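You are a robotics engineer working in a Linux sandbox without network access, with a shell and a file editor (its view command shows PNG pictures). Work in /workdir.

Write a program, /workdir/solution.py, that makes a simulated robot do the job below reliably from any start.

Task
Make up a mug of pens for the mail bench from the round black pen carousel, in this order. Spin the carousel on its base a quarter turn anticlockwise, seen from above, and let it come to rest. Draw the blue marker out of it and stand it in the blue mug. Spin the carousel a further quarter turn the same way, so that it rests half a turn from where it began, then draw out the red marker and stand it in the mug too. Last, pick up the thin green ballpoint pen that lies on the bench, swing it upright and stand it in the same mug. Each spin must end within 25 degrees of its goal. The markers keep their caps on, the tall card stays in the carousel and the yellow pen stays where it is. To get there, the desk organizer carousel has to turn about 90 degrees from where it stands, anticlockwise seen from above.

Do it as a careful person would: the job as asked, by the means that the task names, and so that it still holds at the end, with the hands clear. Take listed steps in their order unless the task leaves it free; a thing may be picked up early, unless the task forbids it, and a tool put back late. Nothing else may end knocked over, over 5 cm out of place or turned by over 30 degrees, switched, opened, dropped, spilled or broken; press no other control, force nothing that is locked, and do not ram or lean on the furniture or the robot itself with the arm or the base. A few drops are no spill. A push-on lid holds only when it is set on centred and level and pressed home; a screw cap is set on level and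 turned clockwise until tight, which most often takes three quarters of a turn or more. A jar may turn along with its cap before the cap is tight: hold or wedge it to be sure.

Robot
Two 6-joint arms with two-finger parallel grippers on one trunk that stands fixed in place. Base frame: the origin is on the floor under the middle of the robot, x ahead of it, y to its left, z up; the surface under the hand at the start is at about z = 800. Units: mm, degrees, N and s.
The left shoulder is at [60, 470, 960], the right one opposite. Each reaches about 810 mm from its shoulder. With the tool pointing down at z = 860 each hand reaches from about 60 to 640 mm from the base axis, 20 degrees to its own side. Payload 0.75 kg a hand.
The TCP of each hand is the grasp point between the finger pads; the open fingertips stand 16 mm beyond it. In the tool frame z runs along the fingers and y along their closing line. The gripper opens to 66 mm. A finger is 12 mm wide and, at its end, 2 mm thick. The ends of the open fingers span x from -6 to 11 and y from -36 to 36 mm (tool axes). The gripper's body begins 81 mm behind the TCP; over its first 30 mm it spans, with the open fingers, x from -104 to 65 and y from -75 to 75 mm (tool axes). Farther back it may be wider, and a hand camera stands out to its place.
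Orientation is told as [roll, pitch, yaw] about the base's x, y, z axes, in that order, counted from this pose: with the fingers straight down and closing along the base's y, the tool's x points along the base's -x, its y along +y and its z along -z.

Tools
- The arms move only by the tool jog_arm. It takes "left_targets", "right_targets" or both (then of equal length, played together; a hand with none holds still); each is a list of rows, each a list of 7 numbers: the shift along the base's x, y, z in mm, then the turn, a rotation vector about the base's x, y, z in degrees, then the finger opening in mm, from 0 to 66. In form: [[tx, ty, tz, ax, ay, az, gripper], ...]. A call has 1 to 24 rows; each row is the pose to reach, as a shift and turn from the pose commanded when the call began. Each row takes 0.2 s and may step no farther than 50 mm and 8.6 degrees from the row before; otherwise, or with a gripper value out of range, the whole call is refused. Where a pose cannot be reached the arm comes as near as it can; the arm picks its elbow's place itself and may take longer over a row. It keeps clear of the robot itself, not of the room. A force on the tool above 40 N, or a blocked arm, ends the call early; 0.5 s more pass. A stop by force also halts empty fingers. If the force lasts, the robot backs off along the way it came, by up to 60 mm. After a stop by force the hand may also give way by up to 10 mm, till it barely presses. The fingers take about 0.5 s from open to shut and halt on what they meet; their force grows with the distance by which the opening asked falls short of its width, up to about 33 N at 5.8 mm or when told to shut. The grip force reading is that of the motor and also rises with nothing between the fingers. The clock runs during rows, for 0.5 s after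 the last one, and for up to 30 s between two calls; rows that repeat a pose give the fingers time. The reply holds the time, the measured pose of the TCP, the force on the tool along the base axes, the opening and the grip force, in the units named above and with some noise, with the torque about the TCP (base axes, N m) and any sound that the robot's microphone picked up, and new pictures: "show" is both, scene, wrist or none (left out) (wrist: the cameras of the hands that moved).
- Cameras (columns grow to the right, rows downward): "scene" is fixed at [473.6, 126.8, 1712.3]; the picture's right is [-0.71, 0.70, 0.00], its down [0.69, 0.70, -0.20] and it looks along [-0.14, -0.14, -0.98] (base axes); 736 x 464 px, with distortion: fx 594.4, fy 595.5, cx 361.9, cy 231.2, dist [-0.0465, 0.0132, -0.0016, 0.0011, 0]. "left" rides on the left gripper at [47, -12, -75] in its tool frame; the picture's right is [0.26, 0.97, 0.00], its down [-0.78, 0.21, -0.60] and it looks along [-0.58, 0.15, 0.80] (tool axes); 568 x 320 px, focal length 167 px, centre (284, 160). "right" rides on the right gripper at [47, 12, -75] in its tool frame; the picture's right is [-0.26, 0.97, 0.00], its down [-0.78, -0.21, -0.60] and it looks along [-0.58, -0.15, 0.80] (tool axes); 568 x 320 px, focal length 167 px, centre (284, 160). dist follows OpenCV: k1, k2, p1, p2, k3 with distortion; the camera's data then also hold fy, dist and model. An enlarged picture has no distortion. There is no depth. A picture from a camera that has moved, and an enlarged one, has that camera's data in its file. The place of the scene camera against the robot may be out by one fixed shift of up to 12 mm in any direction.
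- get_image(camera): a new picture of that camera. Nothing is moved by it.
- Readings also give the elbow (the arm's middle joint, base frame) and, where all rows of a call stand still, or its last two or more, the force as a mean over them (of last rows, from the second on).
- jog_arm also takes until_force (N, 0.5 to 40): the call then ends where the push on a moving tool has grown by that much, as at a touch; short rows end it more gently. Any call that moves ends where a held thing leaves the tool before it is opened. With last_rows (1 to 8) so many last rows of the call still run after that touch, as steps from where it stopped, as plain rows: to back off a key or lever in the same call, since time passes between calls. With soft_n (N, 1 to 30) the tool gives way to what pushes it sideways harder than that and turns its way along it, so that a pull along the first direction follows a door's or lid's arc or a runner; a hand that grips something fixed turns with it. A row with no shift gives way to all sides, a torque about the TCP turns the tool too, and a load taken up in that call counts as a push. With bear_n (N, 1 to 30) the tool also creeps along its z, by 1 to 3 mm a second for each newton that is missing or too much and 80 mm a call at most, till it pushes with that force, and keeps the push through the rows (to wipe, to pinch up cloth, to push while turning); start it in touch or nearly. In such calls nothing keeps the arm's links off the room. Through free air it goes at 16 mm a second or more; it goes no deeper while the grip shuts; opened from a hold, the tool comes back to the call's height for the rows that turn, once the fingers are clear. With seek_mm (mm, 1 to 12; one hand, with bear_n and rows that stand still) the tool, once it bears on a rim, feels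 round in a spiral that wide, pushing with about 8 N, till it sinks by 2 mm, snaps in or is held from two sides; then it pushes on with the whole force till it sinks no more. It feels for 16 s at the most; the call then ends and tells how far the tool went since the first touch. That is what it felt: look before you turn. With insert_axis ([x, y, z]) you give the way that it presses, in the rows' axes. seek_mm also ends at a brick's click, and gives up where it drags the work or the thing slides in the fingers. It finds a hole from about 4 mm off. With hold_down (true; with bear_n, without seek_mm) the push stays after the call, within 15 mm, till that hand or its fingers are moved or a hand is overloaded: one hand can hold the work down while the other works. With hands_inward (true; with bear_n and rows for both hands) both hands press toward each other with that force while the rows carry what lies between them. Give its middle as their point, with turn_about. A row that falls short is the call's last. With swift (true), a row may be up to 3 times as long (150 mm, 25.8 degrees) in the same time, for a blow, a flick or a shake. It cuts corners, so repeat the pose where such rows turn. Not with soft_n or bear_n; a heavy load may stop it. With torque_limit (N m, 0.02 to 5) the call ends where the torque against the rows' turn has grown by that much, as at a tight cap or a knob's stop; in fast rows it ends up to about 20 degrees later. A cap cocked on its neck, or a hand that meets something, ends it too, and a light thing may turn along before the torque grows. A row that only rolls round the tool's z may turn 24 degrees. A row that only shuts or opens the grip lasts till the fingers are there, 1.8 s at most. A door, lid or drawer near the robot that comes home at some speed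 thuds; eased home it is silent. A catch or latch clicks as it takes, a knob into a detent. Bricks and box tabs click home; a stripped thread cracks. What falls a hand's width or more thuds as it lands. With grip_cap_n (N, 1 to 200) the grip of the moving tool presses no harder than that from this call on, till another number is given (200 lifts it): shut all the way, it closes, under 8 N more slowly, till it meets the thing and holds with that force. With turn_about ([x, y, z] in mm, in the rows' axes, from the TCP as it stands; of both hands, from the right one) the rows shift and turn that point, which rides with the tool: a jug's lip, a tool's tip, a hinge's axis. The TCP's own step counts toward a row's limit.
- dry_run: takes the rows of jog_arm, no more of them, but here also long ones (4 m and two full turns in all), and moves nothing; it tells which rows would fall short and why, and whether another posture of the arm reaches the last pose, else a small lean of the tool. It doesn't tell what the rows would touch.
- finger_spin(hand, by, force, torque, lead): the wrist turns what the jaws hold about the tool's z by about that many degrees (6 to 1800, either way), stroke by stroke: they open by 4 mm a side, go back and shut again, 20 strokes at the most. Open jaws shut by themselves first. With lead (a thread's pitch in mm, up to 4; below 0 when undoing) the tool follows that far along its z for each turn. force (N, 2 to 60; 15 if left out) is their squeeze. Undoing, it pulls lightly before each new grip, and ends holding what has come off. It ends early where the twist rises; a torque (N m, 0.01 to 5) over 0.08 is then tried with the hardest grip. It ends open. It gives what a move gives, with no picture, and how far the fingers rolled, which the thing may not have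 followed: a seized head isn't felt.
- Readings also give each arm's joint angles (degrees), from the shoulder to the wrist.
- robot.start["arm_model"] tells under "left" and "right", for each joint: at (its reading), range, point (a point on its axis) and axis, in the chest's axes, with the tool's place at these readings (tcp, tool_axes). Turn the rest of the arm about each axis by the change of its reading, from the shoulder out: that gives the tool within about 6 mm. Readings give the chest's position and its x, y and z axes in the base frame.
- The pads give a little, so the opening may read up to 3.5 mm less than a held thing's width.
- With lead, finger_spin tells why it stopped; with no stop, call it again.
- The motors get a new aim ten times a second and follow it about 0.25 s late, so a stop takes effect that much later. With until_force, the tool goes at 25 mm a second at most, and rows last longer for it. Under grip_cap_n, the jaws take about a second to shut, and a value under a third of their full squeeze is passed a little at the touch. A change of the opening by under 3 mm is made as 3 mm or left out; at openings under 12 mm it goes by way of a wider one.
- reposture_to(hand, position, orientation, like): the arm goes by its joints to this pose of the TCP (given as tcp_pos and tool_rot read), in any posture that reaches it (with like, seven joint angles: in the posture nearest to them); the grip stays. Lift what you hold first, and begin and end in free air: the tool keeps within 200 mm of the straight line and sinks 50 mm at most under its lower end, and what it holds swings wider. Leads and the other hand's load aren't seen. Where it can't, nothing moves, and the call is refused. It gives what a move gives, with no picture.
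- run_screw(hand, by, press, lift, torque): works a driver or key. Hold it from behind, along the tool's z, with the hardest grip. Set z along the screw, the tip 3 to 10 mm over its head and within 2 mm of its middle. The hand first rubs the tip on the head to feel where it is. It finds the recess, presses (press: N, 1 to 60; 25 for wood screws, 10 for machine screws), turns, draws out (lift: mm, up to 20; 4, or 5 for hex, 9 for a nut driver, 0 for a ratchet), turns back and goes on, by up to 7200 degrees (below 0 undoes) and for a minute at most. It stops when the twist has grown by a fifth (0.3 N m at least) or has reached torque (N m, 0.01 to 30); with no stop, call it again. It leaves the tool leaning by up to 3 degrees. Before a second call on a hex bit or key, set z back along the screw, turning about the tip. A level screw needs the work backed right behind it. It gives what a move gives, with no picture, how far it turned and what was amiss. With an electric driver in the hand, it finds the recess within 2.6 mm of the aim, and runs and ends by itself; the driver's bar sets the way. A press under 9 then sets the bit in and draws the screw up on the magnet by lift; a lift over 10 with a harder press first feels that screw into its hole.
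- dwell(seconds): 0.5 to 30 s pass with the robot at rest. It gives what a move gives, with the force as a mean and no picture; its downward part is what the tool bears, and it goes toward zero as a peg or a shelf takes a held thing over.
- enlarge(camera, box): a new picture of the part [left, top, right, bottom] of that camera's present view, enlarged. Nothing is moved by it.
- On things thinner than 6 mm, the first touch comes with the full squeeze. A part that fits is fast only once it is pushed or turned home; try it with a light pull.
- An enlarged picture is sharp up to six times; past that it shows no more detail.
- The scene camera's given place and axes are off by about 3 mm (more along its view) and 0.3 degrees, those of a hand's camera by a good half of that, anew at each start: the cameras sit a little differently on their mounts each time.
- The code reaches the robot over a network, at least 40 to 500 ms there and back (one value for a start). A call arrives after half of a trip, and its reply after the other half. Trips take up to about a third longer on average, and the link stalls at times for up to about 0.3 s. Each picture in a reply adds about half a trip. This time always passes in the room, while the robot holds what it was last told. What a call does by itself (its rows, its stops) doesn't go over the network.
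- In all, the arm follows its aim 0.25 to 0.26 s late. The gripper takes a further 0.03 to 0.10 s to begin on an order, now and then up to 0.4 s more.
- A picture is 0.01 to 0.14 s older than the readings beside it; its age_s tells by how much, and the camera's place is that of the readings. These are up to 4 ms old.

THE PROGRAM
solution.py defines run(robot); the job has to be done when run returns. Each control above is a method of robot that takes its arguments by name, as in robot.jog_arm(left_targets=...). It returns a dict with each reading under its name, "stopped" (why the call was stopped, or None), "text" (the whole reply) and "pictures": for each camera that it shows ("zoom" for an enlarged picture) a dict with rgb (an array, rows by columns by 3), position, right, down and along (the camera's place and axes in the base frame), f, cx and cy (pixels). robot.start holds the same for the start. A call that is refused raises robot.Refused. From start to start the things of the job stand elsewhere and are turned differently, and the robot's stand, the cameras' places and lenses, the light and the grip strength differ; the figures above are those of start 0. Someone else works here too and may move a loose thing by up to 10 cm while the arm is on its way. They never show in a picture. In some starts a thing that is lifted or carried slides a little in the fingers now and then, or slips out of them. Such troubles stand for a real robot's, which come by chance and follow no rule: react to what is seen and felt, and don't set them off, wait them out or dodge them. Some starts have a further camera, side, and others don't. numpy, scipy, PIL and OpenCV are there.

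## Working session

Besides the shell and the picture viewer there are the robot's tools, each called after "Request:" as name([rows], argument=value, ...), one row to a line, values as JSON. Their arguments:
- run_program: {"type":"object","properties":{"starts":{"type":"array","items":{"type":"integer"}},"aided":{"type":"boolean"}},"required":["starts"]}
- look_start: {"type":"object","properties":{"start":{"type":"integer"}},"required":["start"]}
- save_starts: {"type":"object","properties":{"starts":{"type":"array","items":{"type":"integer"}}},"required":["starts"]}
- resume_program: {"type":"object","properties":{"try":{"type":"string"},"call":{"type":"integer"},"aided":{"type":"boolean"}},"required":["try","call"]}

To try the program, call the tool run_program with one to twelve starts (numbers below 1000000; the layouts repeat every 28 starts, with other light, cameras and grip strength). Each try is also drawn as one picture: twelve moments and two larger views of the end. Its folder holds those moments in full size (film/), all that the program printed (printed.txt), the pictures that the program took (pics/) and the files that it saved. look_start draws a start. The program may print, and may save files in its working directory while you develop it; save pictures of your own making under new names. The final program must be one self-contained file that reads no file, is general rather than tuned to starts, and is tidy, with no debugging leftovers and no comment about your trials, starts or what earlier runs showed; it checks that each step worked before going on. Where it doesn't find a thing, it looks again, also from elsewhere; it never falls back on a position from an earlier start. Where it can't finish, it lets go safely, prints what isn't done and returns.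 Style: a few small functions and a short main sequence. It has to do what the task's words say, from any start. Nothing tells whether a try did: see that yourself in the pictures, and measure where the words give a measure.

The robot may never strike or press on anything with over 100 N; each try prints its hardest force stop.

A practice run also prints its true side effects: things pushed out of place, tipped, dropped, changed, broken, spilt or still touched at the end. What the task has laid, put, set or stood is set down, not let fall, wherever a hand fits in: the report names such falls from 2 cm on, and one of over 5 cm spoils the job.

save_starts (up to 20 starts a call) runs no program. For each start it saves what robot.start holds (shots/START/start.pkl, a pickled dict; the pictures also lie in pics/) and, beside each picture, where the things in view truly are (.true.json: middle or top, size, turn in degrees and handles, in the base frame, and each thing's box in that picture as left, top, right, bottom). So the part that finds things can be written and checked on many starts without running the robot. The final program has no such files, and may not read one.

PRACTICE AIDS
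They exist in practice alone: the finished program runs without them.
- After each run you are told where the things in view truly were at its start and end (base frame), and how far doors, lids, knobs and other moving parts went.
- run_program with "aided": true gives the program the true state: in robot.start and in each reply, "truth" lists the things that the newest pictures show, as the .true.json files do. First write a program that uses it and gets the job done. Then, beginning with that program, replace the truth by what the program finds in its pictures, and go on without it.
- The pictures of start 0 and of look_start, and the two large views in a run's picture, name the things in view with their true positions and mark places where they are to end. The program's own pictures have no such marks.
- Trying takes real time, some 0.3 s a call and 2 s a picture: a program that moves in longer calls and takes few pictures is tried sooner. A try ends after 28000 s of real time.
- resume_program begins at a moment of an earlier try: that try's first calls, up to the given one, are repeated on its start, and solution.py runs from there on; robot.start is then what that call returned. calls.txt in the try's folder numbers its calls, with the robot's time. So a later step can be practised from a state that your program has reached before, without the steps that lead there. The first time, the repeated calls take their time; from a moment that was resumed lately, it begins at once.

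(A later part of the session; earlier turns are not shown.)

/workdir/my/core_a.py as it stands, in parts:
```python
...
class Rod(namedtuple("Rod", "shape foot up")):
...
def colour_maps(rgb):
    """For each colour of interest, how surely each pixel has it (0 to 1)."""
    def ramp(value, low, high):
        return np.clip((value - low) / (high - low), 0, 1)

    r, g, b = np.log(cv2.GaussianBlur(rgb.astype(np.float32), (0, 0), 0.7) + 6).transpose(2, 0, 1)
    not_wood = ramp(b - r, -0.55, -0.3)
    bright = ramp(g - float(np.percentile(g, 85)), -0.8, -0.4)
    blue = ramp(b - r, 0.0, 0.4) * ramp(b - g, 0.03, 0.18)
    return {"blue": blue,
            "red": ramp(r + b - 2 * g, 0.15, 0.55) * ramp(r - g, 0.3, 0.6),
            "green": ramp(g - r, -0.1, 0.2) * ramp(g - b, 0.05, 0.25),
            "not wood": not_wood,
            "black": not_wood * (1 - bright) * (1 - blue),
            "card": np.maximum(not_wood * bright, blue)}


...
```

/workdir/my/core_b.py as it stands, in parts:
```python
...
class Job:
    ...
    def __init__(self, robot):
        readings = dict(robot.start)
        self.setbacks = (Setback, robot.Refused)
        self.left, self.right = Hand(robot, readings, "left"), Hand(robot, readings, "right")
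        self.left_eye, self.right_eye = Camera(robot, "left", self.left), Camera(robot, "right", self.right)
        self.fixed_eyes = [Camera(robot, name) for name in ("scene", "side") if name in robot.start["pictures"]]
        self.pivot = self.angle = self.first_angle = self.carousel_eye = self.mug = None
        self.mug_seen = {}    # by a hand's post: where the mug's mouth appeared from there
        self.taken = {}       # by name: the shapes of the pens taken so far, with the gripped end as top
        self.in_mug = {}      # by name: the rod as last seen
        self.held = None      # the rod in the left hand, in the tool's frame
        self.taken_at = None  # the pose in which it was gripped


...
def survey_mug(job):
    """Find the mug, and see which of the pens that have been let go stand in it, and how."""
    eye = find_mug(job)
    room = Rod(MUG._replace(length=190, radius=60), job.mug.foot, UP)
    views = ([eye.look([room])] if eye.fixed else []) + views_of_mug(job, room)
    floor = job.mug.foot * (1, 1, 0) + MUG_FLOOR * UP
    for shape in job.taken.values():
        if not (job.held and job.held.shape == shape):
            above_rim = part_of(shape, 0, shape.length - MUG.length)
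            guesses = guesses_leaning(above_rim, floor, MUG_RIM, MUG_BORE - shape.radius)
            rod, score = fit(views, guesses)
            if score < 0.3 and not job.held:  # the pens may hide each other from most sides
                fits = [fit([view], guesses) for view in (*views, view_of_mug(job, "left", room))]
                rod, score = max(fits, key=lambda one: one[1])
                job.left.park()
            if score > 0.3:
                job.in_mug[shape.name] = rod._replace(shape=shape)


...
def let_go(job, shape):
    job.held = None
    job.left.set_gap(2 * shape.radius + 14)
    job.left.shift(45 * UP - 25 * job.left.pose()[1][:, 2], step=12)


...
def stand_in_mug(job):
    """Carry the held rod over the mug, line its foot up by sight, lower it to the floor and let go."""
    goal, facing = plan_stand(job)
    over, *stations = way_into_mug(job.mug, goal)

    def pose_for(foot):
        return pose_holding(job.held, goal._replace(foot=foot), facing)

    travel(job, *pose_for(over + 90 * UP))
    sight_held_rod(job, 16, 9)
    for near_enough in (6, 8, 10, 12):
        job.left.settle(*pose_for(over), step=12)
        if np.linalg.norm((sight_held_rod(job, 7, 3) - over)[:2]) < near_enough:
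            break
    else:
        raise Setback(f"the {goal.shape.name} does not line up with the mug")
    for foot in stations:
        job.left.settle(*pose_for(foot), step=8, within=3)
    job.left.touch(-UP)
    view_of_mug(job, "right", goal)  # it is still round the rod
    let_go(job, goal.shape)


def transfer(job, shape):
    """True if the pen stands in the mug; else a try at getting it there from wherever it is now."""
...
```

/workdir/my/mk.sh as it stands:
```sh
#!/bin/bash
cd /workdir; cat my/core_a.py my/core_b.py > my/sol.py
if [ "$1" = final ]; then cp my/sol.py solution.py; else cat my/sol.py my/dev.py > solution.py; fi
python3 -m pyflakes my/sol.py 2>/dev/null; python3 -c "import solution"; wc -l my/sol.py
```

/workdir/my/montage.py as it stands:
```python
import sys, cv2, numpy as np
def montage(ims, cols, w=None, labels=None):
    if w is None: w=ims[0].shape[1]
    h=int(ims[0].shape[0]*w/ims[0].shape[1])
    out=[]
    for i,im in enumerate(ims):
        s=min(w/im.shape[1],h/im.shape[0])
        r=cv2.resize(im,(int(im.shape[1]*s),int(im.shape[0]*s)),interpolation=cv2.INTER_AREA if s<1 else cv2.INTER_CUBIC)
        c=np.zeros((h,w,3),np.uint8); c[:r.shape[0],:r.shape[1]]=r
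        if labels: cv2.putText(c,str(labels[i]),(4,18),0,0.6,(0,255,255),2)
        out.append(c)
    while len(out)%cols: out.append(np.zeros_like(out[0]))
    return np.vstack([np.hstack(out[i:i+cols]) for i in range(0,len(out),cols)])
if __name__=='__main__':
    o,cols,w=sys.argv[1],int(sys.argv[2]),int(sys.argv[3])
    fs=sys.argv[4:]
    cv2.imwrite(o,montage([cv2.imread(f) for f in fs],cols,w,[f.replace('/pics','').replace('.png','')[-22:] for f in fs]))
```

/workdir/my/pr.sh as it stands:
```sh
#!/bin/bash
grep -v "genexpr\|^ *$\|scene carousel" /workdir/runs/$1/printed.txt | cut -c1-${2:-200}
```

```bash
cd /workdir; my/pr.sh 017_start10 200 | head -80; echo ------; my/pr.sh 017_start1 200 | head -80
```

```text
PLAN [('drop', 'blue marker', 3), ('mug', 'red marker'), ('moved', 'green pen', array([-20,  80,   0]))]
  [6] angle -1 true [0.0]
  [6] t=7.0 >push_round
  [10] angle -1 true [0.0]
  [18] angle 67 true [68.4]
  [21] angle 90 true [89.5]
  [27] angle 90 true [89.5]
  [27] t=40.3 >survey_mug
  [28] find          scene mug         s=0.71 foot [410.8 232.3 800. ] up% [  0.   0. 100.] | foot err [-3.2  7.3  0. ] top err [-3.2  7.3  0. ]
  [29] find          scene mug         s=0.56 foot [411.6 231.2 800. ] up% [  0.   0. 100.] | foot err [-2.4  6.2  0. ] top err [-2.4  6.2  0. ]
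  [32] view_of_mug   right mug         s=0.85 foot [397.5 220.7 781. ] up% [10.4 -0.2 99.5] | foot err [-16.5  -4.3 -19. ] top err [ -6.6  -4.6 -19.6]
  [34] view_of_mug   right mug         s=0.83 foot [418.1 234.7 814.1] up% [ 5.4  0.7 99.9] | foot err [ 4.1  9.7 14.1] top err [ 9.2 10.3 14. ]
  [38] angle 90 true [89.5]
  [39] find_in_cup   scene blue marker s=0.75 foot [479.5  30.9 826. ] up% [ 4.   2.2 99.9] 
  [39] t=52.0 >draw_marker
       [(array([163.1,   0. ,  76.1]), array([-90.6,  -0. , -42.3])), -70]
       route [ 261.   479.  1133.4] -> [ 444.   125.6 1046.5] [ 38.3  -3.8 -92.3] -> [ 467.8   95.  1035.6]
  [43] aim           left  blue marker s=0.85 foot [489.9  37.8 829.7] up% [ 0.  -3.2 99.9] | foot err [-0.1  6.8  3.7] top err [-0.1  0.3  3.6]
  [45] aim           left  blue marker s=0.86 foot [491.6  36.5 828.6] up% [ 0.7 -4.7 99.9] | foot err [1.6 5.5 2.6] top err [ 3.  -3.9  2.4]
  [46] t=65.8 >grasp
       gap 14.8 tcp [493.7, 27.6, 1007.3] J [36.6, 25.5, 0.0, 85.0, 69.9, 31.0, -84.3]
  [47] t=67.7 <grasp 
        marker [492.  30. 826.] [ -1.1   0.  100. ] 
        marker [670.  -1. 826.] [  0.   0. 100.] 
        mug [414. 225. 800.] [  0.   0. 100.] 
        pen [400. 100. 805.] [-180.    0.  800.]
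FAULT ('drop', 'blue marker', 3)
       [(array([402.9, 223.1, 812. ]), array([28.1,  2.4, 95.9])), 0]
       route [ 497.4   25.7 1190.5] -> [ 444.7  249.3 1188.5] [ 73.8 -30.4 -60.3] -> [ 457.8  231.4 1185.7]
Setback while trying to stand the blue marker in the mug: (fault) slipped out
       route [ 498.6   23.1 1080.7] -> [ 380.3  215.3 1113.3] [ 29.5 -81.5 -49.9] -> [ 260.  480. 1130.]
  [54] t=85.1 >survey_mug
  [55] find          scene mug         s=0.71 foot [410.8 232.  800. ] up% [  0.   0. 100.] | foot err [-3.2  7.   0. ] top err [-3.2  7.   0. ]
  [56] find          scene mug         s=0.56 foot [411.7 231.2 800. ] up% [  0.   0. 100.] | foot err [-2.3  6.2  0. ] top err [-2.3  6.2  0. ]
  [59] view_of_mug   right mug         s=0.84 foot [398.5 220.8 780.2] up% [10.6  0.3 99.4] | foot err [-15.5  -4.2 -19.8] top err [ -5.5  -3.9 -20.4]
  [61] view_of_mug   right mug         s=0.83 foot [418.8 236.2 813.5] up% [ 5.1  1.2 99.9] | foot err [ 4.8 11.2 13.5] top err [ 9.6 12.3 13.3]
  [61] survey_mug    right blue marker s=0.07 foot [403.6 235.6 807. ] up% [-11.2  -1.1  99.4] | foot err [-88.4 209.6 -19. ] top err [-110.8  207.4  -20.3]
  [64] view_of_mug   left  mug         s=0.76 foot [405.  204.6 779.2] up% [ 6.5 -6.6 99.6] | foot err [ -9.  -20.4 -20.8] top err [ -2.8 -26.6 -21.2]
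  [64] survey_mug    left  blue marker s=0.33 foot [385.5 221.8 807. ] up% [ 52.8 -22.5  81.9] | foot err [-106.5  195.8  -19. ] top err [ -1.  150.8 -55.2]
  [64] survey_mug    left  blue marker s=0.21 foot [404.3 236.5 807. ] up% [-8.5  0.1 99.6] | foot err [-87.7 210.5 -19. ] top err [-104.7  210.7  -19.7]
  [64] survey_mug    left  blue marker s=0.02 foot [406.9 238.7 807. ] up% [ 12.8 -23.3  96.4] | foot err [-85.1 212.7 -19. ] top err [-59.5 166.  -26.2]
  [64] survey_mug    left  blue marker s=0.05 foot [415.7 236.1 807. ] up% [15.4 -5.5 98.6] | foot err [-76.3 210.1 -19. ] top err [-45.4 199.1 -21.7]
  [69] angle 89 true [89.5]
  [69] t=105.2 >push_round
  [72] angle 89 true [89.5]
  [80] angle 176 true [170.7]
  [87] angle 167 true [170.7]
  [87] t=132.5 >survey_mug
  [88] find          scene mug         s=0.71 foot [410.8 232.3 800. ] up% [  0.   0. 100.] | foot err [-3.2  7.3  0. ] top err [-3.2  7.3  0. ]
  [89] find          scene mug         s=0.56 foot [411.5 231.  800. ] up% [  0.   0. 100.] | foot err [-2.5  6.   0. ] top err [-2.5  6.   0. ]
  [92] view_of_mug   right mug         s=0.84 foot [398.  220.7 780.1] up% [10.2 -0.1 99.5] | foot err [-16.   -4.3 -19.9] top err [ -6.2  -4.3 -20.4]
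  [94] view_of_mug   right mug         s=0.83 foot [419. 236. 813.] up% [ 5.6  2.1 99.8] | foot err [ 5. 11. 13.] top err [10.3 13.  12.8]
  [94] survey_mug    right blue marker s=0.07 foot [409.5 240.4 807. ] up% [-1.3  3.5 99.9] | foot err [-155.5  176.4  -19. ] top err [-158.1  183.4  -19.1]
  [96] view_of_mug   left  mug         s=0.75 foot [402.9 207.9 784.5] up% [ 6.9 -7.9 99.4] | foot err [-11.1 -17.1 -15.5] top err [ -4.6 -24.6 -16. ]
  [96] survey_mug    left  blue marker s=0.33 foot [391.3 228.3 807. ] up% [ 52.5 -23.5  81.8] | foot err [-173.7  164.3  -19. ] top err [-68.8 117.2 -55.4]
  [96] survey_mug    left  blue marker s=0.21 foot [406.1 238.6 807. ] up% [-9.2 -0.5 99.6] | foot err [-158.9  174.6  -19. ] top err [-177.3  173.6  -19.9]
  [96] survey_mug    left  blue marker s=0.02 foot [407.  238.5 807. ] up% [ 11.7 -23.1  96.6] | foot err [-158.   174.5  -19. ] top err [-134.7  128.3  -25.8]
  [96] survey_mug    left  blue marker s=0.05 foot [397.9 231.2 807. ] up% [21.7 19.8 95.6] | foot err [-167.1  167.2  -19. ] top err [-123.6  206.7  -27.8]
  [101] angle 175 true [170.7]
  [102] find_in_cup   scene red marker  s=0.80 foot [567.   68.8 826. ] up% [-3.7  0.2 99.9] | foot err [ 56.  177.8   0. ] top err [ 48.6 178.2  -0.1]
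  [102] t=151.1 >draw_marker
       [(array([182.3,   0. ,  66.4]), array([-94. ,  -0. , -34.2])), -55]
       route [ 263.6  478.4 1127.8] -> [ 285.9  394.8 1128. ] [ 60.8 -64.  -46.9] -> [ 520.2  121.4 1043.9]
  [107] aim           left  red marker  s=0.94 foot [564.8  66.  830.2] up% [ 2.1 -3.4 99.9] | foot err [-0.2  2.   4.2] top err [ 3.9 -4.7  4. ]
  [110] aim           left  red marker  s=0.94 foot [566.5  69.7 827.5] up% [ 1.9 -4.9 99.9] | foot err [1.5 5.7 1.5] top err [ 5.2 -4.1  1.2]
  [111] t=167.6 >grasp
       gap 15.0 tcp [570.3, 60.7, 1020.3] J [32.7, 28.6, 0.0, 80.2, 74.3, 20.9, -82.9]
  [112] t=169.4 <grasp 
        marker [565.  65. 826.] [  0.   -1.1 100. ] 
        mug [414. 225. 800.] [  0.   0. 100.] 
        pen [400. 100. 805.] [-180.    0.  800.]
FAULT ('mug', 'red marker')
  [113] t=173.1 >stand_in_mug
       [(array([342.2, 296.7, 812. ]), array([ 20.8, -16.6,  96.4])), -12]
       route [ 574.7   59.1 1224. ] -> [ 284.6  361.6 1216. ] [ 82.  -21.2 -53.1] -> [ 383.   256.7 1200. ]
  [117] view_of_mug   right mug         s=0.83 foot [397.2 224.8 783.6] up% [ 8.2 -2.1 99.6] | foot err [-16.8  -0.2 -16.4] top err [ -9.   -2.1 -16.8]
Setback while trying to stand the red marker in the mug: the mug is not where it was
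       route [ 380.7  261.4 1222.6] -> [ 289.   415.7 1155. ] [ 82.2 -10.9 -55.9] -> [ 260.  480. 1130.]
  [121] t=193.4 >survey_mug
  [122] find          scene mug         s=0.71 foot [410.8 232.3 800. ] up% [  0.   0. 100.] | foot err [-3.2  7.3  0. ] top err [-3.2  7.3  0. ]
------
PLAN [('drop', 'blue marker', 0), ('moved', 'red marker', array([-20,  40,   0])), ('drop', 'green pen', 2)]
  [6] angle 0 true [0.0]
  [6] t=6.8 >push_round
  [10] angle 0 true [0.0]
  [18] angle 72 true [74.5]
  [21] angle 88 true [89.3]
  [27] angle 88 true [89.3]
  [27] t=40.8 >survey_mug
  [28] find          scene mug         s=0.71 foot [483.3 239.5 800. ] up% [  0.   0. 100.] | foot err [-0.7  0.5  0. ] top err [-0.7  0.5  0. ]
  [29] find          scene mug         s=0.58 foot [484.8 238.8 800. ] up% [  0.   0. 100.] | foot err [ 0.8 -0.2  0. ] top err [ 0.8 -0.2  0. ]
  [32] view_of_mug   right mug         s=0.85 foot [482.1 245.6 818.7] up% [ 4.   0.9 99.9] | foot err [-1.9  6.6 18.7] top err [ 1.8  7.5 18.6]
  [34] view_of_mug   right mug         s=0.84 foot [488.2 242.9 785.7] up% [ 5.3 10.5 99.3] | foot err [  4.2   3.9 -14.3] top err [  9.2  13.9 -15. ]
  [38] angle 88 true [89.3]
  [39] find_in_cup   scene blue marker s=0.80 foot [486.1  26.9 826. ] up% [  1.9  -0.1 100. ] 
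  [39] t=52.3 >draw_marker
       [(array([163.1,   0. ,  76.1]), array([-90.6,  -0. , -42.3])), -70]
       route [ 261.7  482.5 1135. ] -> [ 296.2  432.8 1121.3] [ 54.5 -46.  -70.1] -> [ 471.3   89.3 1035.6]
  [44] aim           left  blue marker s=0.87 foot [487.8  41.2 829. ] up% [ 2.4 -2.4 99.9] | foot err [-3.2 10.2  3. ] top err [1.6 5.3 2.9]
  [47] aim           left  blue marker s=0.86 foot [487.2  39.1 828.8] up% [ 4.1 -4.5 99.8] | foot err [-3.8  8.1  2.8] top err [ 4.3 -1.   2.5]
  [48] t=69.1 >grasp
       gap 16.6 tcp [495.7, 33.0, 1008.4] J [35.7, 25.5, 0.0, 84.4, 68.0, 32.8, -81.2]
  [49] t=70.9 <grasp 
        marker [491.  32. 826.] [  1.1   0.  100. ] 
        marker [670.  -1. 826.] [  0.   0. 100.] 
        mug [484. 239. 800.] [  0.   0. 100.] 
        pen [334.   5. 805.] [-78.   0. 800.]
FAULT ('drop', 'blue marker', 0)
       [(array([475. , 231.4, 812. ]), array([29.3,  3.9, 95.5])), 0]
       route [ 498.7   31.8 1193.2] -> [ 456.3  195.9 1190.6] [ 73.  -29.7 -61.5] -> [ 532.6  242.2 1185. ]
  [51] jog left f=14 ['heard: thud'] 
Setback while trying to stand the blue marker in the mug: (fault) slipped out
       route [ 498.4   31.9 1193. ] -> [ 290.3  431.  1136.8] [ 48.3 -16.1 -86.1] -> [ 260.  480. 1130.]
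  [55] t=85.9 >survey_mug
  [56] find          scene mug         s=0.70 foot [483.3 239.6 800. ] up% [  0.   0. 100.] | foot err [-0.7  0.6  0. ] top err [-0.7  0.6  0. ]
  [57] find          scene mug         s=0.58 foot [485.  238.6 800. ] up% [  0.   0. 100.] | foot err [ 1.  -0.4  0. ] top err [ 1.  -0.4  0. ]
  [60] view_of_mug   right mug         s=0.85 foot [481.9 246.3 818. ] up% [ 4.7  1.  99.9] | foot err [-2.1  7.3 18. ] top err [ 2.4  8.2 17.9]
  [62] view_of_mug   right mug         s=0.84 foot [487.6 242.8 786.5] up% [ 5.4 10.2 99.3] | foot err [  3.6   3.8 -13.5] top err [  8.8  13.5 -14.2]
  [62] survey_mug    right blue marker s=0.08 foot [494.5 231.7 807. ] up% [-26.8  29.   91.9] | foot err [ -2.1 203.3 -22.4] top err [-102.1  312.2  -26.4]
  [65] view_of_mug   left  mug         s=0.76 foot [487.5 229.6 791.4] up% [ 4.8 -6.6 99.7] | foot err [ 3.5 -9.4 -8.6] top err [  8.1 -15.6  -8.9]
  [65] survey_mug    left  blue marker s=0.38 foot [488.6 218.5 807. ] up% [ 17.2 -13.6  97.6] | foot err [ -8.  190.1 -22.4] top err [-20.  213.9 -15. ]
  [65] survey_mug    left  blue marker s=0.21 foot [491.  230.9 807. ] up% [-27.3  28.1  92. ] | foot err [ -5.6 202.4 -22.4] top err [-106.5  309.7  -26.1]
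  [65] survey_mug    left  blue marker s=0.01 foot [488.2 237.4 807. ] up% [-11.6   2.3  99.3] | foot err [ -8.4 208.9 -22.4] top err [-77.9 264.6 -11.5]
  [65] survey_mug    left  blue marker s=0.07 foot [480.3 247.2 807. ] up% [  3.5 -22.7  97.3] | foot err [-16.3 218.8 -22.4] top err [-55.7 224.4 -15.5]
  [70] angle 88 true [89.3]
  [70] t=106.6 >push_round
  [74] angle 88 true [89.3]
  [82] angle 156 true [155.3]
  [85] angle 178 true [175.6]
  [92] angle 177 true [175.6]
  [92] t=140.6 >survey_mug
  [93] find          scene mug         s=0.70 foot [483.3 239.5 800. ] up% [  0.   0. 100.] | foot err [-0.7  0.5  0. ] top err [-0.7  0.5  0. ]
  [94] find          scene mug         s=0.58 foot [485.  238.6 800. ] up% [  0.   0. 100.] | foot err [ 1.  -0.4  0. ] top err [ 1.  -0.4  0. ]
  [97] view_of_mug   right mug         s=0.85 foot [480.6 245.3 818.9] up% [ 3.4  1.3 99.9] | foot err [-3.4  6.3 18.9] top err [-0.1  7.5 18.8]
  [99] view_of_mug   right mug         s=0.84 foot [487.7 241.4 786.2] up% [ 4.6 10.3 99.4] | foot err [  3.7   2.4 -13.8] top err [  8.1  12.1 -14.4]
  [99] survey_mug    right blue marker s=0.08 foot [493.1 209.3 807. ] up% [-9.2 36.7 92.6] | foot err [-63.9 147.3 -19. ] top err [-82.4 220.7 -33.9]
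  [101] view_of_mug   left  mug         s=0.76 foot [488.4 228.  788.4] up% [ 5.2 -7.2 99.6] | foot err [  4.4 -11.  -11.6] top err [  9.4 -17.8 -12. ]
  [101] survey_mug    left  blue marker s=0.38 foot [488.4 218.4 807. ] up% [ 17.3 -13.6  97.5] | foot err [-68.6 156.4 -19. ] top err [-34.  129.3 -23.9]
  [101] survey_mug    left  blue marker s=0.31 foot [464.1 201.  807. ] up% [36.7 48.9 79.1] | foot err [-92.9 139.  -19. ] top err [-19.5 236.7 -60.7]
  [101] survey_mug    left  blue marker s=0.01 foot [485.2 237.  807. ] up% [-4.3  7.2 99.6] | foot err [-71.8 175.  -19. ] top err [-80.4 189.5 -19.7]
  [101] survey_mug    left  blue marker s=0.04 foot [489.3 235.7 807. ] up% [-1.3 16.8 98.6] | foot err [-67.7 173.7 -19. ] top err [-70.2 207.2 -21.8]
  [106] angle 177 true [175.6]
  [107] find_in_cup   scene red marker  s=0.76 foot [525.2  32.9 826. ] up% [14.9 11.8 98.2] 
FAULT ('moved', 'red marker', array([-20,  40,   0]))
  [107] t=159.4 >draw_marker
       [(array([175.8,   0. ,  82. ]), array([-90.6,  -0. , -42.3])), -20]
       route [ 265.3  479.2 1131.3] -> [ 255.9  434.4 1130.5] [ 79.3 -22.4 -56.7] -> [ 476.1  119.8 1049.6]
  [111] aim           left  red marker  s=0.95 foot [570.1  58.7 824.9] up% [ -1.3   1.6 100. ] | foot err [13.1 -3.3 -1.1] top err [10.5 -0.1 -1.1]
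  [113] aim           left  red marker  s=0.97 foot [573.7  60.2 824.8] up% [ -1.6   1.3 100. ] | foot err [16.7 -1.8 -1.2] top err [13.4  0.8 -1.2]
  [115] aim           left  red marker  s=0.97 foot [569.5  61.5 826.8] up% [ -0.4   1.  100. ] | foot err [12.5 -0.5  0.8] top err [11.7  1.4  0.8]
  [116] t=175.0 >grasp
       gap 13.0 tcp [570.6, 63.0, 1020.8] J [45.3, 29.0, 0.0, 78.2, -67.5, 24.6, 77.2]
  [117] t=176.9 <grasp 
        marker [558.  63. 826.] [  0.    1.1 100. ] 
        mug [484. 239. 800.] [  0.   0. 100.] 
        pen [334.   5. 805.] [-78.   0. 800.]
  [118] t=180.6 >stand_in_mug
       [(array([471.2, 240.7, 812. ]), array([28.3, 10.2, 95.4])), 0]
       route [ 574.5   60.6 1225.7] -> [ 234.   476.6 1224.7] [ 83.4 -21.1 -51. ] -> [ 533.   259.5 1198. ]
  [122] view_of_mug   right mug         s=0.88 foot [484.3 247.2 817.9] up% [ 3.5  0.6 99.9] | foot err [ 0.3  8.2 17.9] top err [ 3.7  8.8 17.9]
  [124] view_of_mug   right mug         s=0.87 foot [489.3 241.  791.8] up% [ 3.2  8.  99.6] | foot err [ 5.3  2.  -8.2] top err [ 8.4  9.6 -8.6]
```

```bash
cd /workdir; python3 my/ov.py 017_start10 4 57 59 61 64; cp /tmp/ov.png /tmp/ov10.png; python3 my/ov.py 017_start1 4 58 60 62 65; cp /tmp/ov.png /tmp/ov1.png; my/pr.sh 017_start11 220 | grep -v "view_of_mug\|find  \|route" | head -90
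```

```text
PLAN [('drop', 'blue marker', 1), ('slide', 'red marker'), ('drop', 'green pen', 0)]
  [6] angle 0 true [0.0]
  [6] t=7.5 >push_round
  [9] angle -1 true [0.0]
  [11] jog right f=34 [] 
  [17] angle 39 true [47.2]
  [22] angle 103 true [107.7]
  [28] angle 109 true [107.8]
  [29] t=46.5 >survey_mug
  [40] angle 109 true [107.8]
  [41] find_in_cup   scene blue marker s=0.77 foot [480.2  -4.8 826. ] up% [ 3.1  1.4 99.9] 
  [41] t=58.0 >draw_marker
       [(array([163.1,   0. ,  76.1]), array([-90.6,  -0. , -42.3])), -30]
  [45] aim           left  blue marker s=0.88 foot [468.2 -13.4 831.1] up% [ 4.5 -1.  99.9] | foot err [-20.8  -8.4   5.1] top err [-11.8 -10.5   4.9]
  [48] aim           left  blue marker s=0.91 foot [467.  -11.5 831. ] up% [ 6.4 -1.6 99.8] | foot err [-22.   -6.5   5. ] top err [-9.1 -9.7  4.6]
  [49] t=72.2 >grasp
       gap 17.3 tcp [480.4, -12.7, 1010.3] J [55.7, 27.6, 0.0, 80.1, -59.9, 25.8, 70.9]
  [50] t=74.1 <grasp 
        marker [490.  -5. 826.] [  0.    1.1 100. ] 
        marker [669.  25. 826.] [  0.   0. 100.] 
        mug [410. 223. 800.] [  0.   0. 100.] 
        pen [342.  49. 805.] [ 85.   0. 800.]
  [51] jog left f=35 [] 
FAULT ('drop', 'blue marker', 1)
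       [(array([394.3, 228.3, 812. ]), array([29. ,  6. , 95.5])), 0]
  [53] jog left f=12 ['heard: thud'] 
Setback while trying to stand the blue marker in the mug: (fault) slipped out
  [57] t=90.9 >survey_mug
  [64] survey_mug    right blue marker s=0.38 foot [400.6 241.  807. ] up% [ 7.4 20.1 97.7] | foot err [-17.4 -33.    7. ] top err [-2.7  7.1  2.4]
  [68] angle 109 true [107.8]
  [68] t=103.0 >push_round
  [71] angle 109 true [107.8]
  [78] angle 172 true [171.5]
  [80] angle 182 true [180.8]
  [87] angle 182 true [180.8]
  [87] t=131.4 >survey_mug
  [94] survey_mug    right blue marker s=0.37 foot [398.4 240.9 807. ] up% [ 9.  20.4 97.5] | foot err [-19.6 -33.1   7. ] top err [-1.7  7.6  2. ]
  [98] angle 182 true [180.8]
  [99] find_in_cup   scene red marker  s=0.76 foot [541.9  48.2 826. ] up% [ 7.4  5.5 99.6] | foot err [ 123.9 -225.8   26. ] top err [ 138.7 -214.8   25.1]
  [99] t=144.7 >draw_marker
       [(array([182.3,   0. ,  66.4]), array([-94. ,  -0. , -34.2])), -25]
  [103] aim           left  red marker  s=0.95 foot [543.6  43.8 829.2] up% [ 4.4 -0.4 99.9] | foot err [-16.4 -13.2   3.2] top err [ -7.6 -14.1   3. ]
  [106] aim           left  red marker  s=0.97 foot [549.6  42.7 829.5] up% [ 3.1  0.8 99.9] | foot err [-10.4 -14.3   3.5] top err [ -4.1 -12.7   3.4]
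  [107] t=159.2 >grasp
       gap 14.6 tcp [556.7, 45.4, 1023.5] J [46.5, 28.1, 0.0, 81.2, -79.9, 20.3, 88.8]
  [108] t=161.2 <grasp 
        marker [560.  56. 826.] [  1.1   1.1 100. ] 
        marker [418. 274. 800.] [  0.   0. 100.] 
        mug [410. 223. 800.] [  0.   0. 100.] 
        pen [342.  49. 805.] [ 85.   0. 800.]
  [109] jog left f=36 [] 
FAULT ('slide', 'red marker')
  [109] t=164.8 >stand_in_mug
       [(array([392.5, 219.8, 812. ]), array([26. , -7.7, 96.2])), 5]
  [115] sight_held_rod right red marker  s=0.66 foot [ 442.2  250.  1002.5] up% [  3.  -11.9  99.2] | foot err [-1.8  5.  12.8] top err [ 1.9  6.2 12.9]
  [122] sight_held_rod right red marker  s=0.70 foot [397.3 219.2 916. ] up% [26.1 -6.4 96.3] | foot err [-1.5  2.1  4.1] top err [2.3 5.4 3.3]
  [126] jog left f=9 [] [  0.4  -0.1 -15. ]
  [127] t=200.9 >let_go 
        marker [399.7 219.1 808.8] [23.1 -9.2 96.9] 
        marker [418. 274. 800.] [  0.   0. 100.] 
        mug [410. 223. 800.] [  0.   0. 100.] 
        pen [342.  49. 805.] [ 85.   0. 800.]
  [129] t=206.2 <let_go 
        marker [383.6 230.1 811.4] [ 51.5 -12.6  84.8] 
        marker [418. 274. 800.] [  0.   0. 100.] 
        mug [410. 223. 800.] [  0.   0. 100.] 
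        pen [342.  49. 805.] [ 85.   0. 800.]
  [133] t=215.4 >survey_mug
  [140] survey_mug    right blue marker s=0.42 foot [402.4 261.8 807. ] up% [ 7.6  9.2 99.3] | foot err [-15.6 -12.2   7. ] top err [-0.4  6.3  5.6]
  [140] survey_mug    right red marker  s=0.53 foot [378.5 236.9 807. ] up% [ 51.7 -14.1  84.5] | foot err [-5.2  6.8 -4.4] top err [-5.   3.8 -5. ]
  [141] t=228.2 >survey_mug
  [148] survey_mug    right blue marker s=0.35 foot [397.8 240.3 807. ] up% [ 9.2 20.7 97.4] | foot err [-20.2 -33.7   7. ] top err [-1.8  7.7  1.8]
  [148] survey_mug    right red marker  s=0.51 foot [378.5 236.2 807. ] up% [ 51.5 -13.3  84.7] | foot err [-5.1  6.1 -4.4] top err [-5.2  4.7 -4.5]
  [151] t=240.8 >pick_pen
       [(array([343.5, 116.1, 805. ]), array([ -8.8, -99.6,  -0. ])), (array([118. ,   0. ,  14.1]), array([-100. ,   -0. ,   -1.7])), 0]
  [156] aim           left  green pen   s=0.89 foot [348.7 104.7 805. ] up% [ -6.7 -99.8   0. ] | mid err [  2.  -14.2   0. ] foot err [  0.6 -14.1   0. ] true yaw,tilt,z [ 85.   0. 800.] az -94
       slid by 2.0
  [159] aim           left  green pen   s=0.89 foot [346.9 105.3 805. ] up% [ -6.5 -99.8   0. ] | mid err [  0.3 -13.6   0. ] foot err [ -1.2 -13.5   0. ] true yaw,tilt,z [ 85.   0. 800.] az -94
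       slid by 3.0
  [162] jog left f=11 [] [ -0.3   0.9 -12.2]
  [162] t=262.6 >grasp
       gap 8.4 tcp [339.8, -15.7, 815.9] J [60.3, 52.3, 0.0, 53.3, -0.6, 75.0, -32.9]
  [163] t=264.5 <grasp 
        marker [383.6 230.1 811.4] [ 51.5 -12.6  84.8] 
        marker [418. 274. 800.] [  0.   0. 100.] 
        mug [410. 223. 800.] [  0.   0. 100.] 
        pen [344.  49. 805.] [ 86.   3. 800.]
FAULT ('drop', 'green pen', 0)
       [(array([394.1, 210.7, 812. ]), array([16.6, -6. , 98.4])), 7]
  [166] jog left f=34 [] 
```

View /tmp/ov10.png

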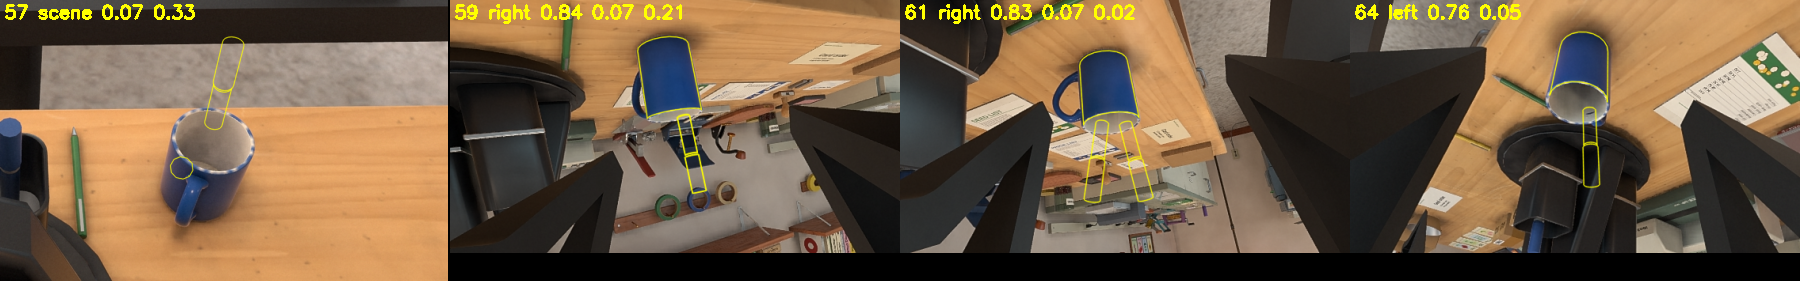

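```bash
cd /workdir; my/pr.sh 017_start0 220 | grep -v "view_of_mug\|route" | sed -n '/FAULT (.drop/,$p' | head -50; ls runs/017_start0 runs/017_start0/film; cat runs/017_start0/*.txt | grep -i -A12 "side effects\|at the end" | head -60
```

```text
FAULT ('drop', 'red marker', 1)
       [(array([379.4, 198.8, 812. ]), array([23.7, -5.1, 97. ])), -3]
  [129] jog left f=1 ['heard: thud, thud'] 
Setback while trying to stand the red marker in the mug: (fault) slipped out
  [133] t=229.4 >survey_mug
  [134] find          scene mug         s=0.71 foot [389.  208.7 800. ] up% [  0.   0. 100.] | foot err [-4.   0.7  0. ] top err [-4.   0.7  0. ]
  [135] find          scene mug         s=0.56 foot [390.4 209.1 800. ] up% [  0.   0. 100.] | foot err [-2.6  1.1  0. ] top err [-2.6  1.1  0. ]
  [140] survey_mug    right blue marker s=0.48 foot [379.7 226.  807. ] up% [ 44.1 -14.7  88.5] | foot err [12.1 10.9 -4.3] top err [-2.9  4.5  3. ]
  [140] survey_mug    right red marker  s=0.03 foot [385.6 211.6 807. ] up% [ 20.8 -28.6  93.5] | foot err [18.  -3.5 -4.3] top err [-43.5 -37.8  13. ]
  [143] survey_mug    left  red marker  s=0.00 foot [390.3 209.1 807. ] up% [  0.1   0.2 100. ] | foot err [22.7 -6.  -4.3] top err [-80.4  17.4  25.9]
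  [143] survey_mug    left  red marker  s=0.10 foot [385.6 206.9 807. ] up% [ 28.  -22.8  93.3] | foot err [18.1 -8.2 -4.3] top err [-29.2 -30.9  12.4]
  [143] survey_mug    left  red marker  s=0.01 foot [387.4 215.4 807. ] up% [  9.6 -15.7  98.3] | foot err [19.8  0.4 -4.3] top err [-64.1  -8.1  22.5]
  [143] survey_mug    left  red marker  s=0.00 foot [390.3 209.1 807. ] up% [  0.1   0.2 100. ] | foot err [22.7 -6.  -4.3] top err [-80.4  17.4  25.9]
  [148] angle 177 true [177.2]
  [149] find_in_cup   scene red marker  s=0.00 foot [488.6  45.1 826. ] up% [  0.   -0.1 100. ] | foot err [ 121.1 -169.9   14.7] top err [  17.9 -147.2   44.9]
  [150] find          scene red marker  s=0.23 foot [446.3 278.6 808.5] up% [ 97.5 -22.4   0. ] | foot err [78.7 63.5 -2.8] top err [ 170.4   41.6 -172.6]
  [151] find          scene red marker  s=0.23 foot [445.7 278.2 808.5] up% [ 97.4 -22.7   0. ] | foot err [78.2 63.1 -2.8] top err [ 169.7   40.7 -172.6]
  [153] find          right red marker  s=0.21 foot [492.2 222.5 808.5] up% [ 97.4 -22.9   0. ] | foot err [124.6   7.4  -2.8] top err [ 216.1  -15.4 -172.6]
  [154] find          right red marker  s=0.17 foot [485.9 217.7 808.5] up% [ 98.4 -17.6   0. ] | foot err [118.3   2.6  -2.8] top err [ 212.    -9.6 -172.6]
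  [156] find          right red marker  s=0.16 foot [492.6 223.9 808.5] up% [ 82.4 -56.6   0. ] | foot err [125.    8.8  -2.8] top err [ 186.6  -81.6 -172.6]
  [157] find          right red marker  s=0.12 foot [514.2 245.2 784.6] up% [ 84.2 -53.9   0. ] | foot err [146.6  30.1 -26.7] top err [ 211.8  -54.9 -196.5]
  [159] find          right red marker  s=0.26 foot [458.4 195.2 808.5] up% [99.8  5.5  0. ] | foot err [ 90.8 -19.9  -2.8] top err [ 187.3   14.  -172.6]
  [160] find          right red marker  s=0.22 foot [460.  202.8 805.2] up% [100.    1.2   0. ] | foot err [ 92.4 -12.3  -6.1] top err [ 189.1   13.1 -175.9]
Setback while trying to stand the red marker in the mug: the red marker is not to be seen
  [161] t=272.4 >survey_mug
  [162] find          scene mug         s=0.71 foot [389.4 208.6 800. ] up% [  0.   0. 100.] | foot err [-3.6  0.6  0. ] top err [-3.6  0.6  0. ]
  [163] find          scene mug         s=0.56 foot [390.3 209.1 800. ] up% [  0.   0. 100.] | foot err [-2.7  1.1  0. ] top err [-2.7  1.1  0. ]
  [168] survey_mug    right blue marker s=0.48 foot [379.5 227.4 807. ] up% [ 43.9 -16.4  88.3] | foot err [11.9 12.3 -4.3] top err [-3.4  2.5  2.6]
  [168] survey_mug    right red marker  s=0.04 foot [391.7 212.3 807. ] up% [  0.1 -35.8  93.4] | foot err [24.1 -2.8 -4.3] top err [-78.8 -51.4  12.7]
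  [170] survey_mug    left  red marker  s=0.00 foot [390.1 209.  807. ] up% [  0.4  -0.2 100. ] | foot err [22.5 -6.1 -4.3] top err [-80.   16.4  25.9]
  [170] survey_mug    left  red marker  s=0.09 foot [390.4 217.5 807. ] up% [  8.9 -36.   92.9] | foot err [22.8  2.4 -4.3] top err [-62.5 -46.6  11.7]
  [170] survey_mug    left  red marker  s=0.02 foot [386.7 214.9 807. ] up% [  9.6 -16.2  98.2] | foot err [19.1 -0.1 -4.3] top err [-64.9  -9.6  22.4]
  [170] survey_mug    left  red marker  s=0.00 foot [389.7 208.9 807. ] up% [  0.4   0.2 100. ] | foot err [22.1 -6.2 -4.3] top err [-80.2  17.2  25.9]
  [175] angle 182 true [177.2]
  [176] find_in_cup   scene red marker  s=0.00 foot [481.8  41.  826. ] up% [  0.1   0.1 100. ] | foot err [ 114.2 -174.1   14.7] top err [  11.2 -150.9   44.9]
  [177] find          scene red marker  s=0.23 foot [446.3 278.6 808.5] up% [ 97.5 -22.4   0. ] | foot err [78.7 63.5 -2.8] top err [ 170.4   41.6 -172.6]
  [178] find          scene red marker  s=0.23 foot [445.8 278.2 808.5] up% [ 97.4 -22.7   0. ] | foot err [78.2 63.1 -2.8] top err [ 169.7   40.6 -172.6]
  [180] find          right red marker  s=0.25 foot [467.9 202.7 808.5] up% [99.9 -3.3  0. ] | foot err [100.3 -12.4  -2.8] top err [ 197.     4.  -172.6]
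  [181] find          right red marker  s=0.19 foot [461.8 195.7 806.7] up% [100.   2.   0.] | foot err [ 94.2 -19.4  -4.6] top err [ 190.9    7.5 -174.4]
  [183] find          right red marker  s=0.17 foot [622.5 306.9 808.5] up% [-80.5 -59.4   0. ] | foot err [254.9  91.8  -2.8] top err [  -9.3   -4.  -172.6]
  [184] find          right red marker  s=0.11 foot [615.1 298.5 815.2] up% [-80.6 -59.2   0. ] | foot err [247.5  83.4   3.9] top err [ -16.9  -12.1 -165.9]
  [186] find          right red marker  s=0.26 foot [457.7 194.8 808.5] up% [99.9  5.2  0. ] | foot err [ 90.1 -20.3  -2.8] top err [ 186.6   13.1 -172.6]
  [187] find          right red marker  s=0.21 foot [467.7 206.7 798.8] up% [100.    0.8   0. ] | foot err [100.2  -8.4 -12.5] top err [ 196.9   16.1 -182.3]
Setback while trying to stand the red marker in the mug: the red marker is not to be seen
  [188] t=312.0 >survey_mug
  [189] find          scene mug         s=0.71 foot [389.4 208.6 800. ] up% [  0.   0. 100.] | foot err [-3.6  0.6  0. ] top err [-3.6  0.6  0. ]
  [190] find          scene mug         s=0.56 foot [390.3 209.1 800. ] up% [  0.   0. 100.] | foot err [-2.7  1.1  0. ] top err [-2.7  1.1  0. ]
  [195] survey_mug    right blue marker s=0.47 foot [382.6 228.8 807. ] up% [ 42.4 -17.1  89. ] | foot err [15.  13.7 -4.3] top err [-3.5  2.5  3.8]
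  [195] survey_mug    right red marker  s=0.03 foot [386.3 217.8 807. ] up% [ 12.8 -35.   92.8] | foot err [18.7  2.7 -4.3] top err [-58.9 -44.4  11.5]
  [197] survey_mug    left  red marker  s=0.00 foot [390.1 209.2 807. ] up% [  0.1  -0.1 100. ] | foot err [22.6 -5.9 -4.3] top err [-80.5  16.9  25.9]
runs/017_start0:
calls.txt
film
film.png
log.pkl
pics
printed.txt
solution.py

runs/017_start0/film:
00_0s.png
01_27s.png
02_54s.png
03_79s.png
04_102s.png
05_131s.png
06_155s.png
07_198s.png
08_250s.png
09_312s.png
10_387s.png
11_471s.png
```

```bash
cd /workdir; python3 my/ov.py 017_start0 3 150 151 153 156 159 160
```

```text
(no output)
```

View /tmp/ov.png

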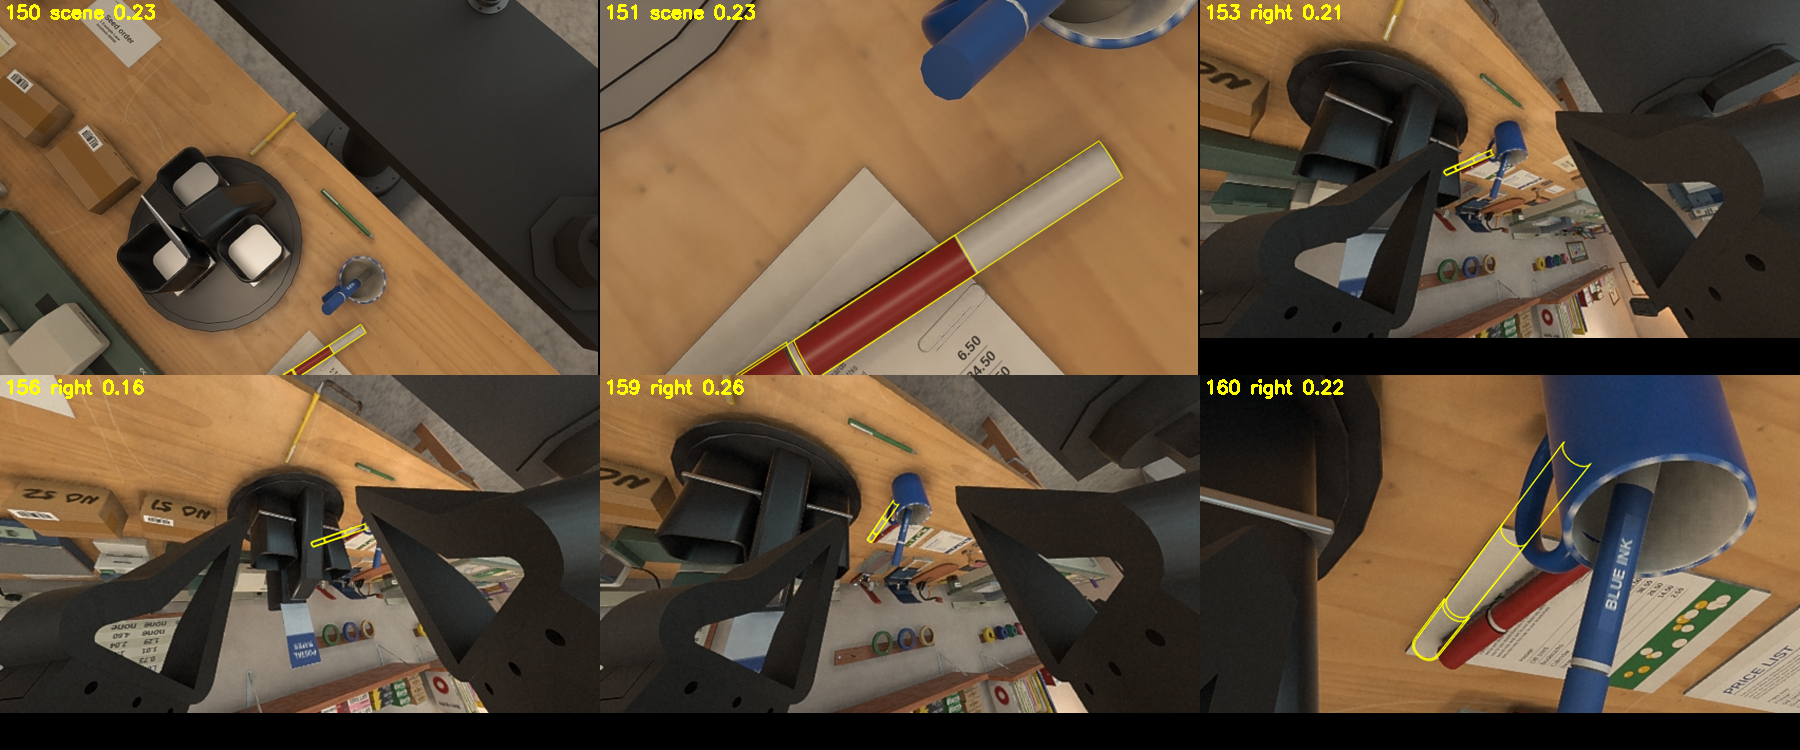

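```bash
cd /workdir; cp my/core_a.py my/core_a_v3.py; cp my/core_b.py my/core_b_v3.py
python3 - <<'EOF'
import re
a=open('my/core_a.py').read()
a=a.replace('''    blue = ramp(b - r, 0.0, 0.4) * ramp(b - g, 0.03, 0.18)
    return {"blue": blue,
            "red": ramp(r + b - 2 * g, 0.15, 0.55) * ramp(r - g, 0.3, 0.6),
            "green": ramp(g - r, -0.1, 0.2) * ramp(g - b, 0.05, 0.25),
            "not wood": not_wood,
            "black": not_wood * (1 - bright) * (1 - blue),
            "card": np.maximum(not_wood * bright, blue)}''','''    blue = ramp(b - r, 0.0, 0.4) * ramp(b - g, 0.03, 0.18)
    red = ramp(r + b - 2 * g, 0.15, 0.55) * ramp(r - g, 0.3, 0.6)
    return {"blue": blue,
            "red": red,
            "green": ramp(g - r, -0.1, 0.2) * ramp(g - b, 0.05, 0.25),
            "not wood": np.maximum(cool, red),
            "black": cool * (1 - bright) * (1 - blue),
            "card": np.maximum(cool * bright, blue)}''').replace("    not_wood = ramp(b - r, -0.55, -0.3)","    cool = ramp(b - r, -0.55, -0.3)")
open('my/core_a.py','w').write(a)
b=open('my/core_b.py').read()
b=b.replace('''        self.in_mug = {}      # by name: the rod as last seen
''','''        self.stood = set()    # the names of those that were let go in the mug
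        self.in_mug = {}      # by name: the rod as last seen there
''')
b=b.replace('''            if score < 0.3 and not job.held:  # the pens may hide each other from most sides''','''            if score < 0.3 and shape.name in job.stood and not job.held:  # the pens may hide each other''')
b=b.replace('''    let_go(job, goal.shape)


def transfer''','''    job.stood.add(goal.shape.name)
    let_go(job, goal.shape)


def transfer''')
open('my/core_b.py','w').write(b)
EOF
my/mk.sh; diff my/core_b.py my/core_b_v3.py; cat my/t_pen.py | head -40; ls shots | head -50 | tr '\n' ' '; ls shots/0 shots/0/pics
```

```text
921 my/sol.py
121,122c121
<         self.stood = set()    # the names of those that were let go in the mug
<         self.in_mug = {}      # by name: the rod as last seen there
---
>         self.in_mug = {}      # by name: the rod as last seen
401c400
<             if score < 0.3 and shape.name in job.stood and not job.held:  # the pens may hide each other
---
>             if score < 0.3 and not job.held:  # the pens may hide each other from most sides
587d585
<     job.stood.add(goal.shape.name)
from replay import *
for pat in ('014','010'):
  for run,e,pics,mug,bel in cases('aim',pat):
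    shape=shape_of(e)
    if 'pen' not in shape.name: continue
    v=View(pics[0]['pic']); mean=Rod(upper_part(on_wood(GREEN),0,70),*e['mean'])
    c=[t for t in true_rods(pics[0]['truth']) if t[0]=='pen']
    t=min(c,key=lambda t:np.linalg.norm(t[1]-mean.point(70))); u=t[2]*np.sign(t[2]@mean.up); top=t[1]+70*u
    o=[]
    for doubt,off in ((18,0),(5,0),(18,-60),(18,-100),(18,60)):
        m=mean._replace(foot=(top-140*u+off*u) if doubt==5 or off else mean.foot)
        r,s=sol.fit([v],guesses_about(m,doubt)); r=slid_to_end(v,r); d=r.point(0)-top
        o.append(f"{s:.2f} {d@u:5.1f} {np.cross(u,d)[2]:5.1f} {np.degrees(np.cross(u,r.up)[2]):4.0f}")
    print(run,e['call'],f"{np.linalg.norm(v.eye-top):.0f}",' | '.join(o),flush=True)
0 1 10 11 12 13 14 15 16 17 18 19 2 20 21 22 23 24 25 26 27 28 29 3 30 31 32 33 34 35 36 37 38 39 4 5 6 7 8 9 shots/0:
pics
start.pkl

shots/0/pics:
000_left.json
000_left.png
000_left.true.json
000_right.json
000_right.png
000_right.true.json
000_scene.json
000_scene.png
000_scene.true.json
```

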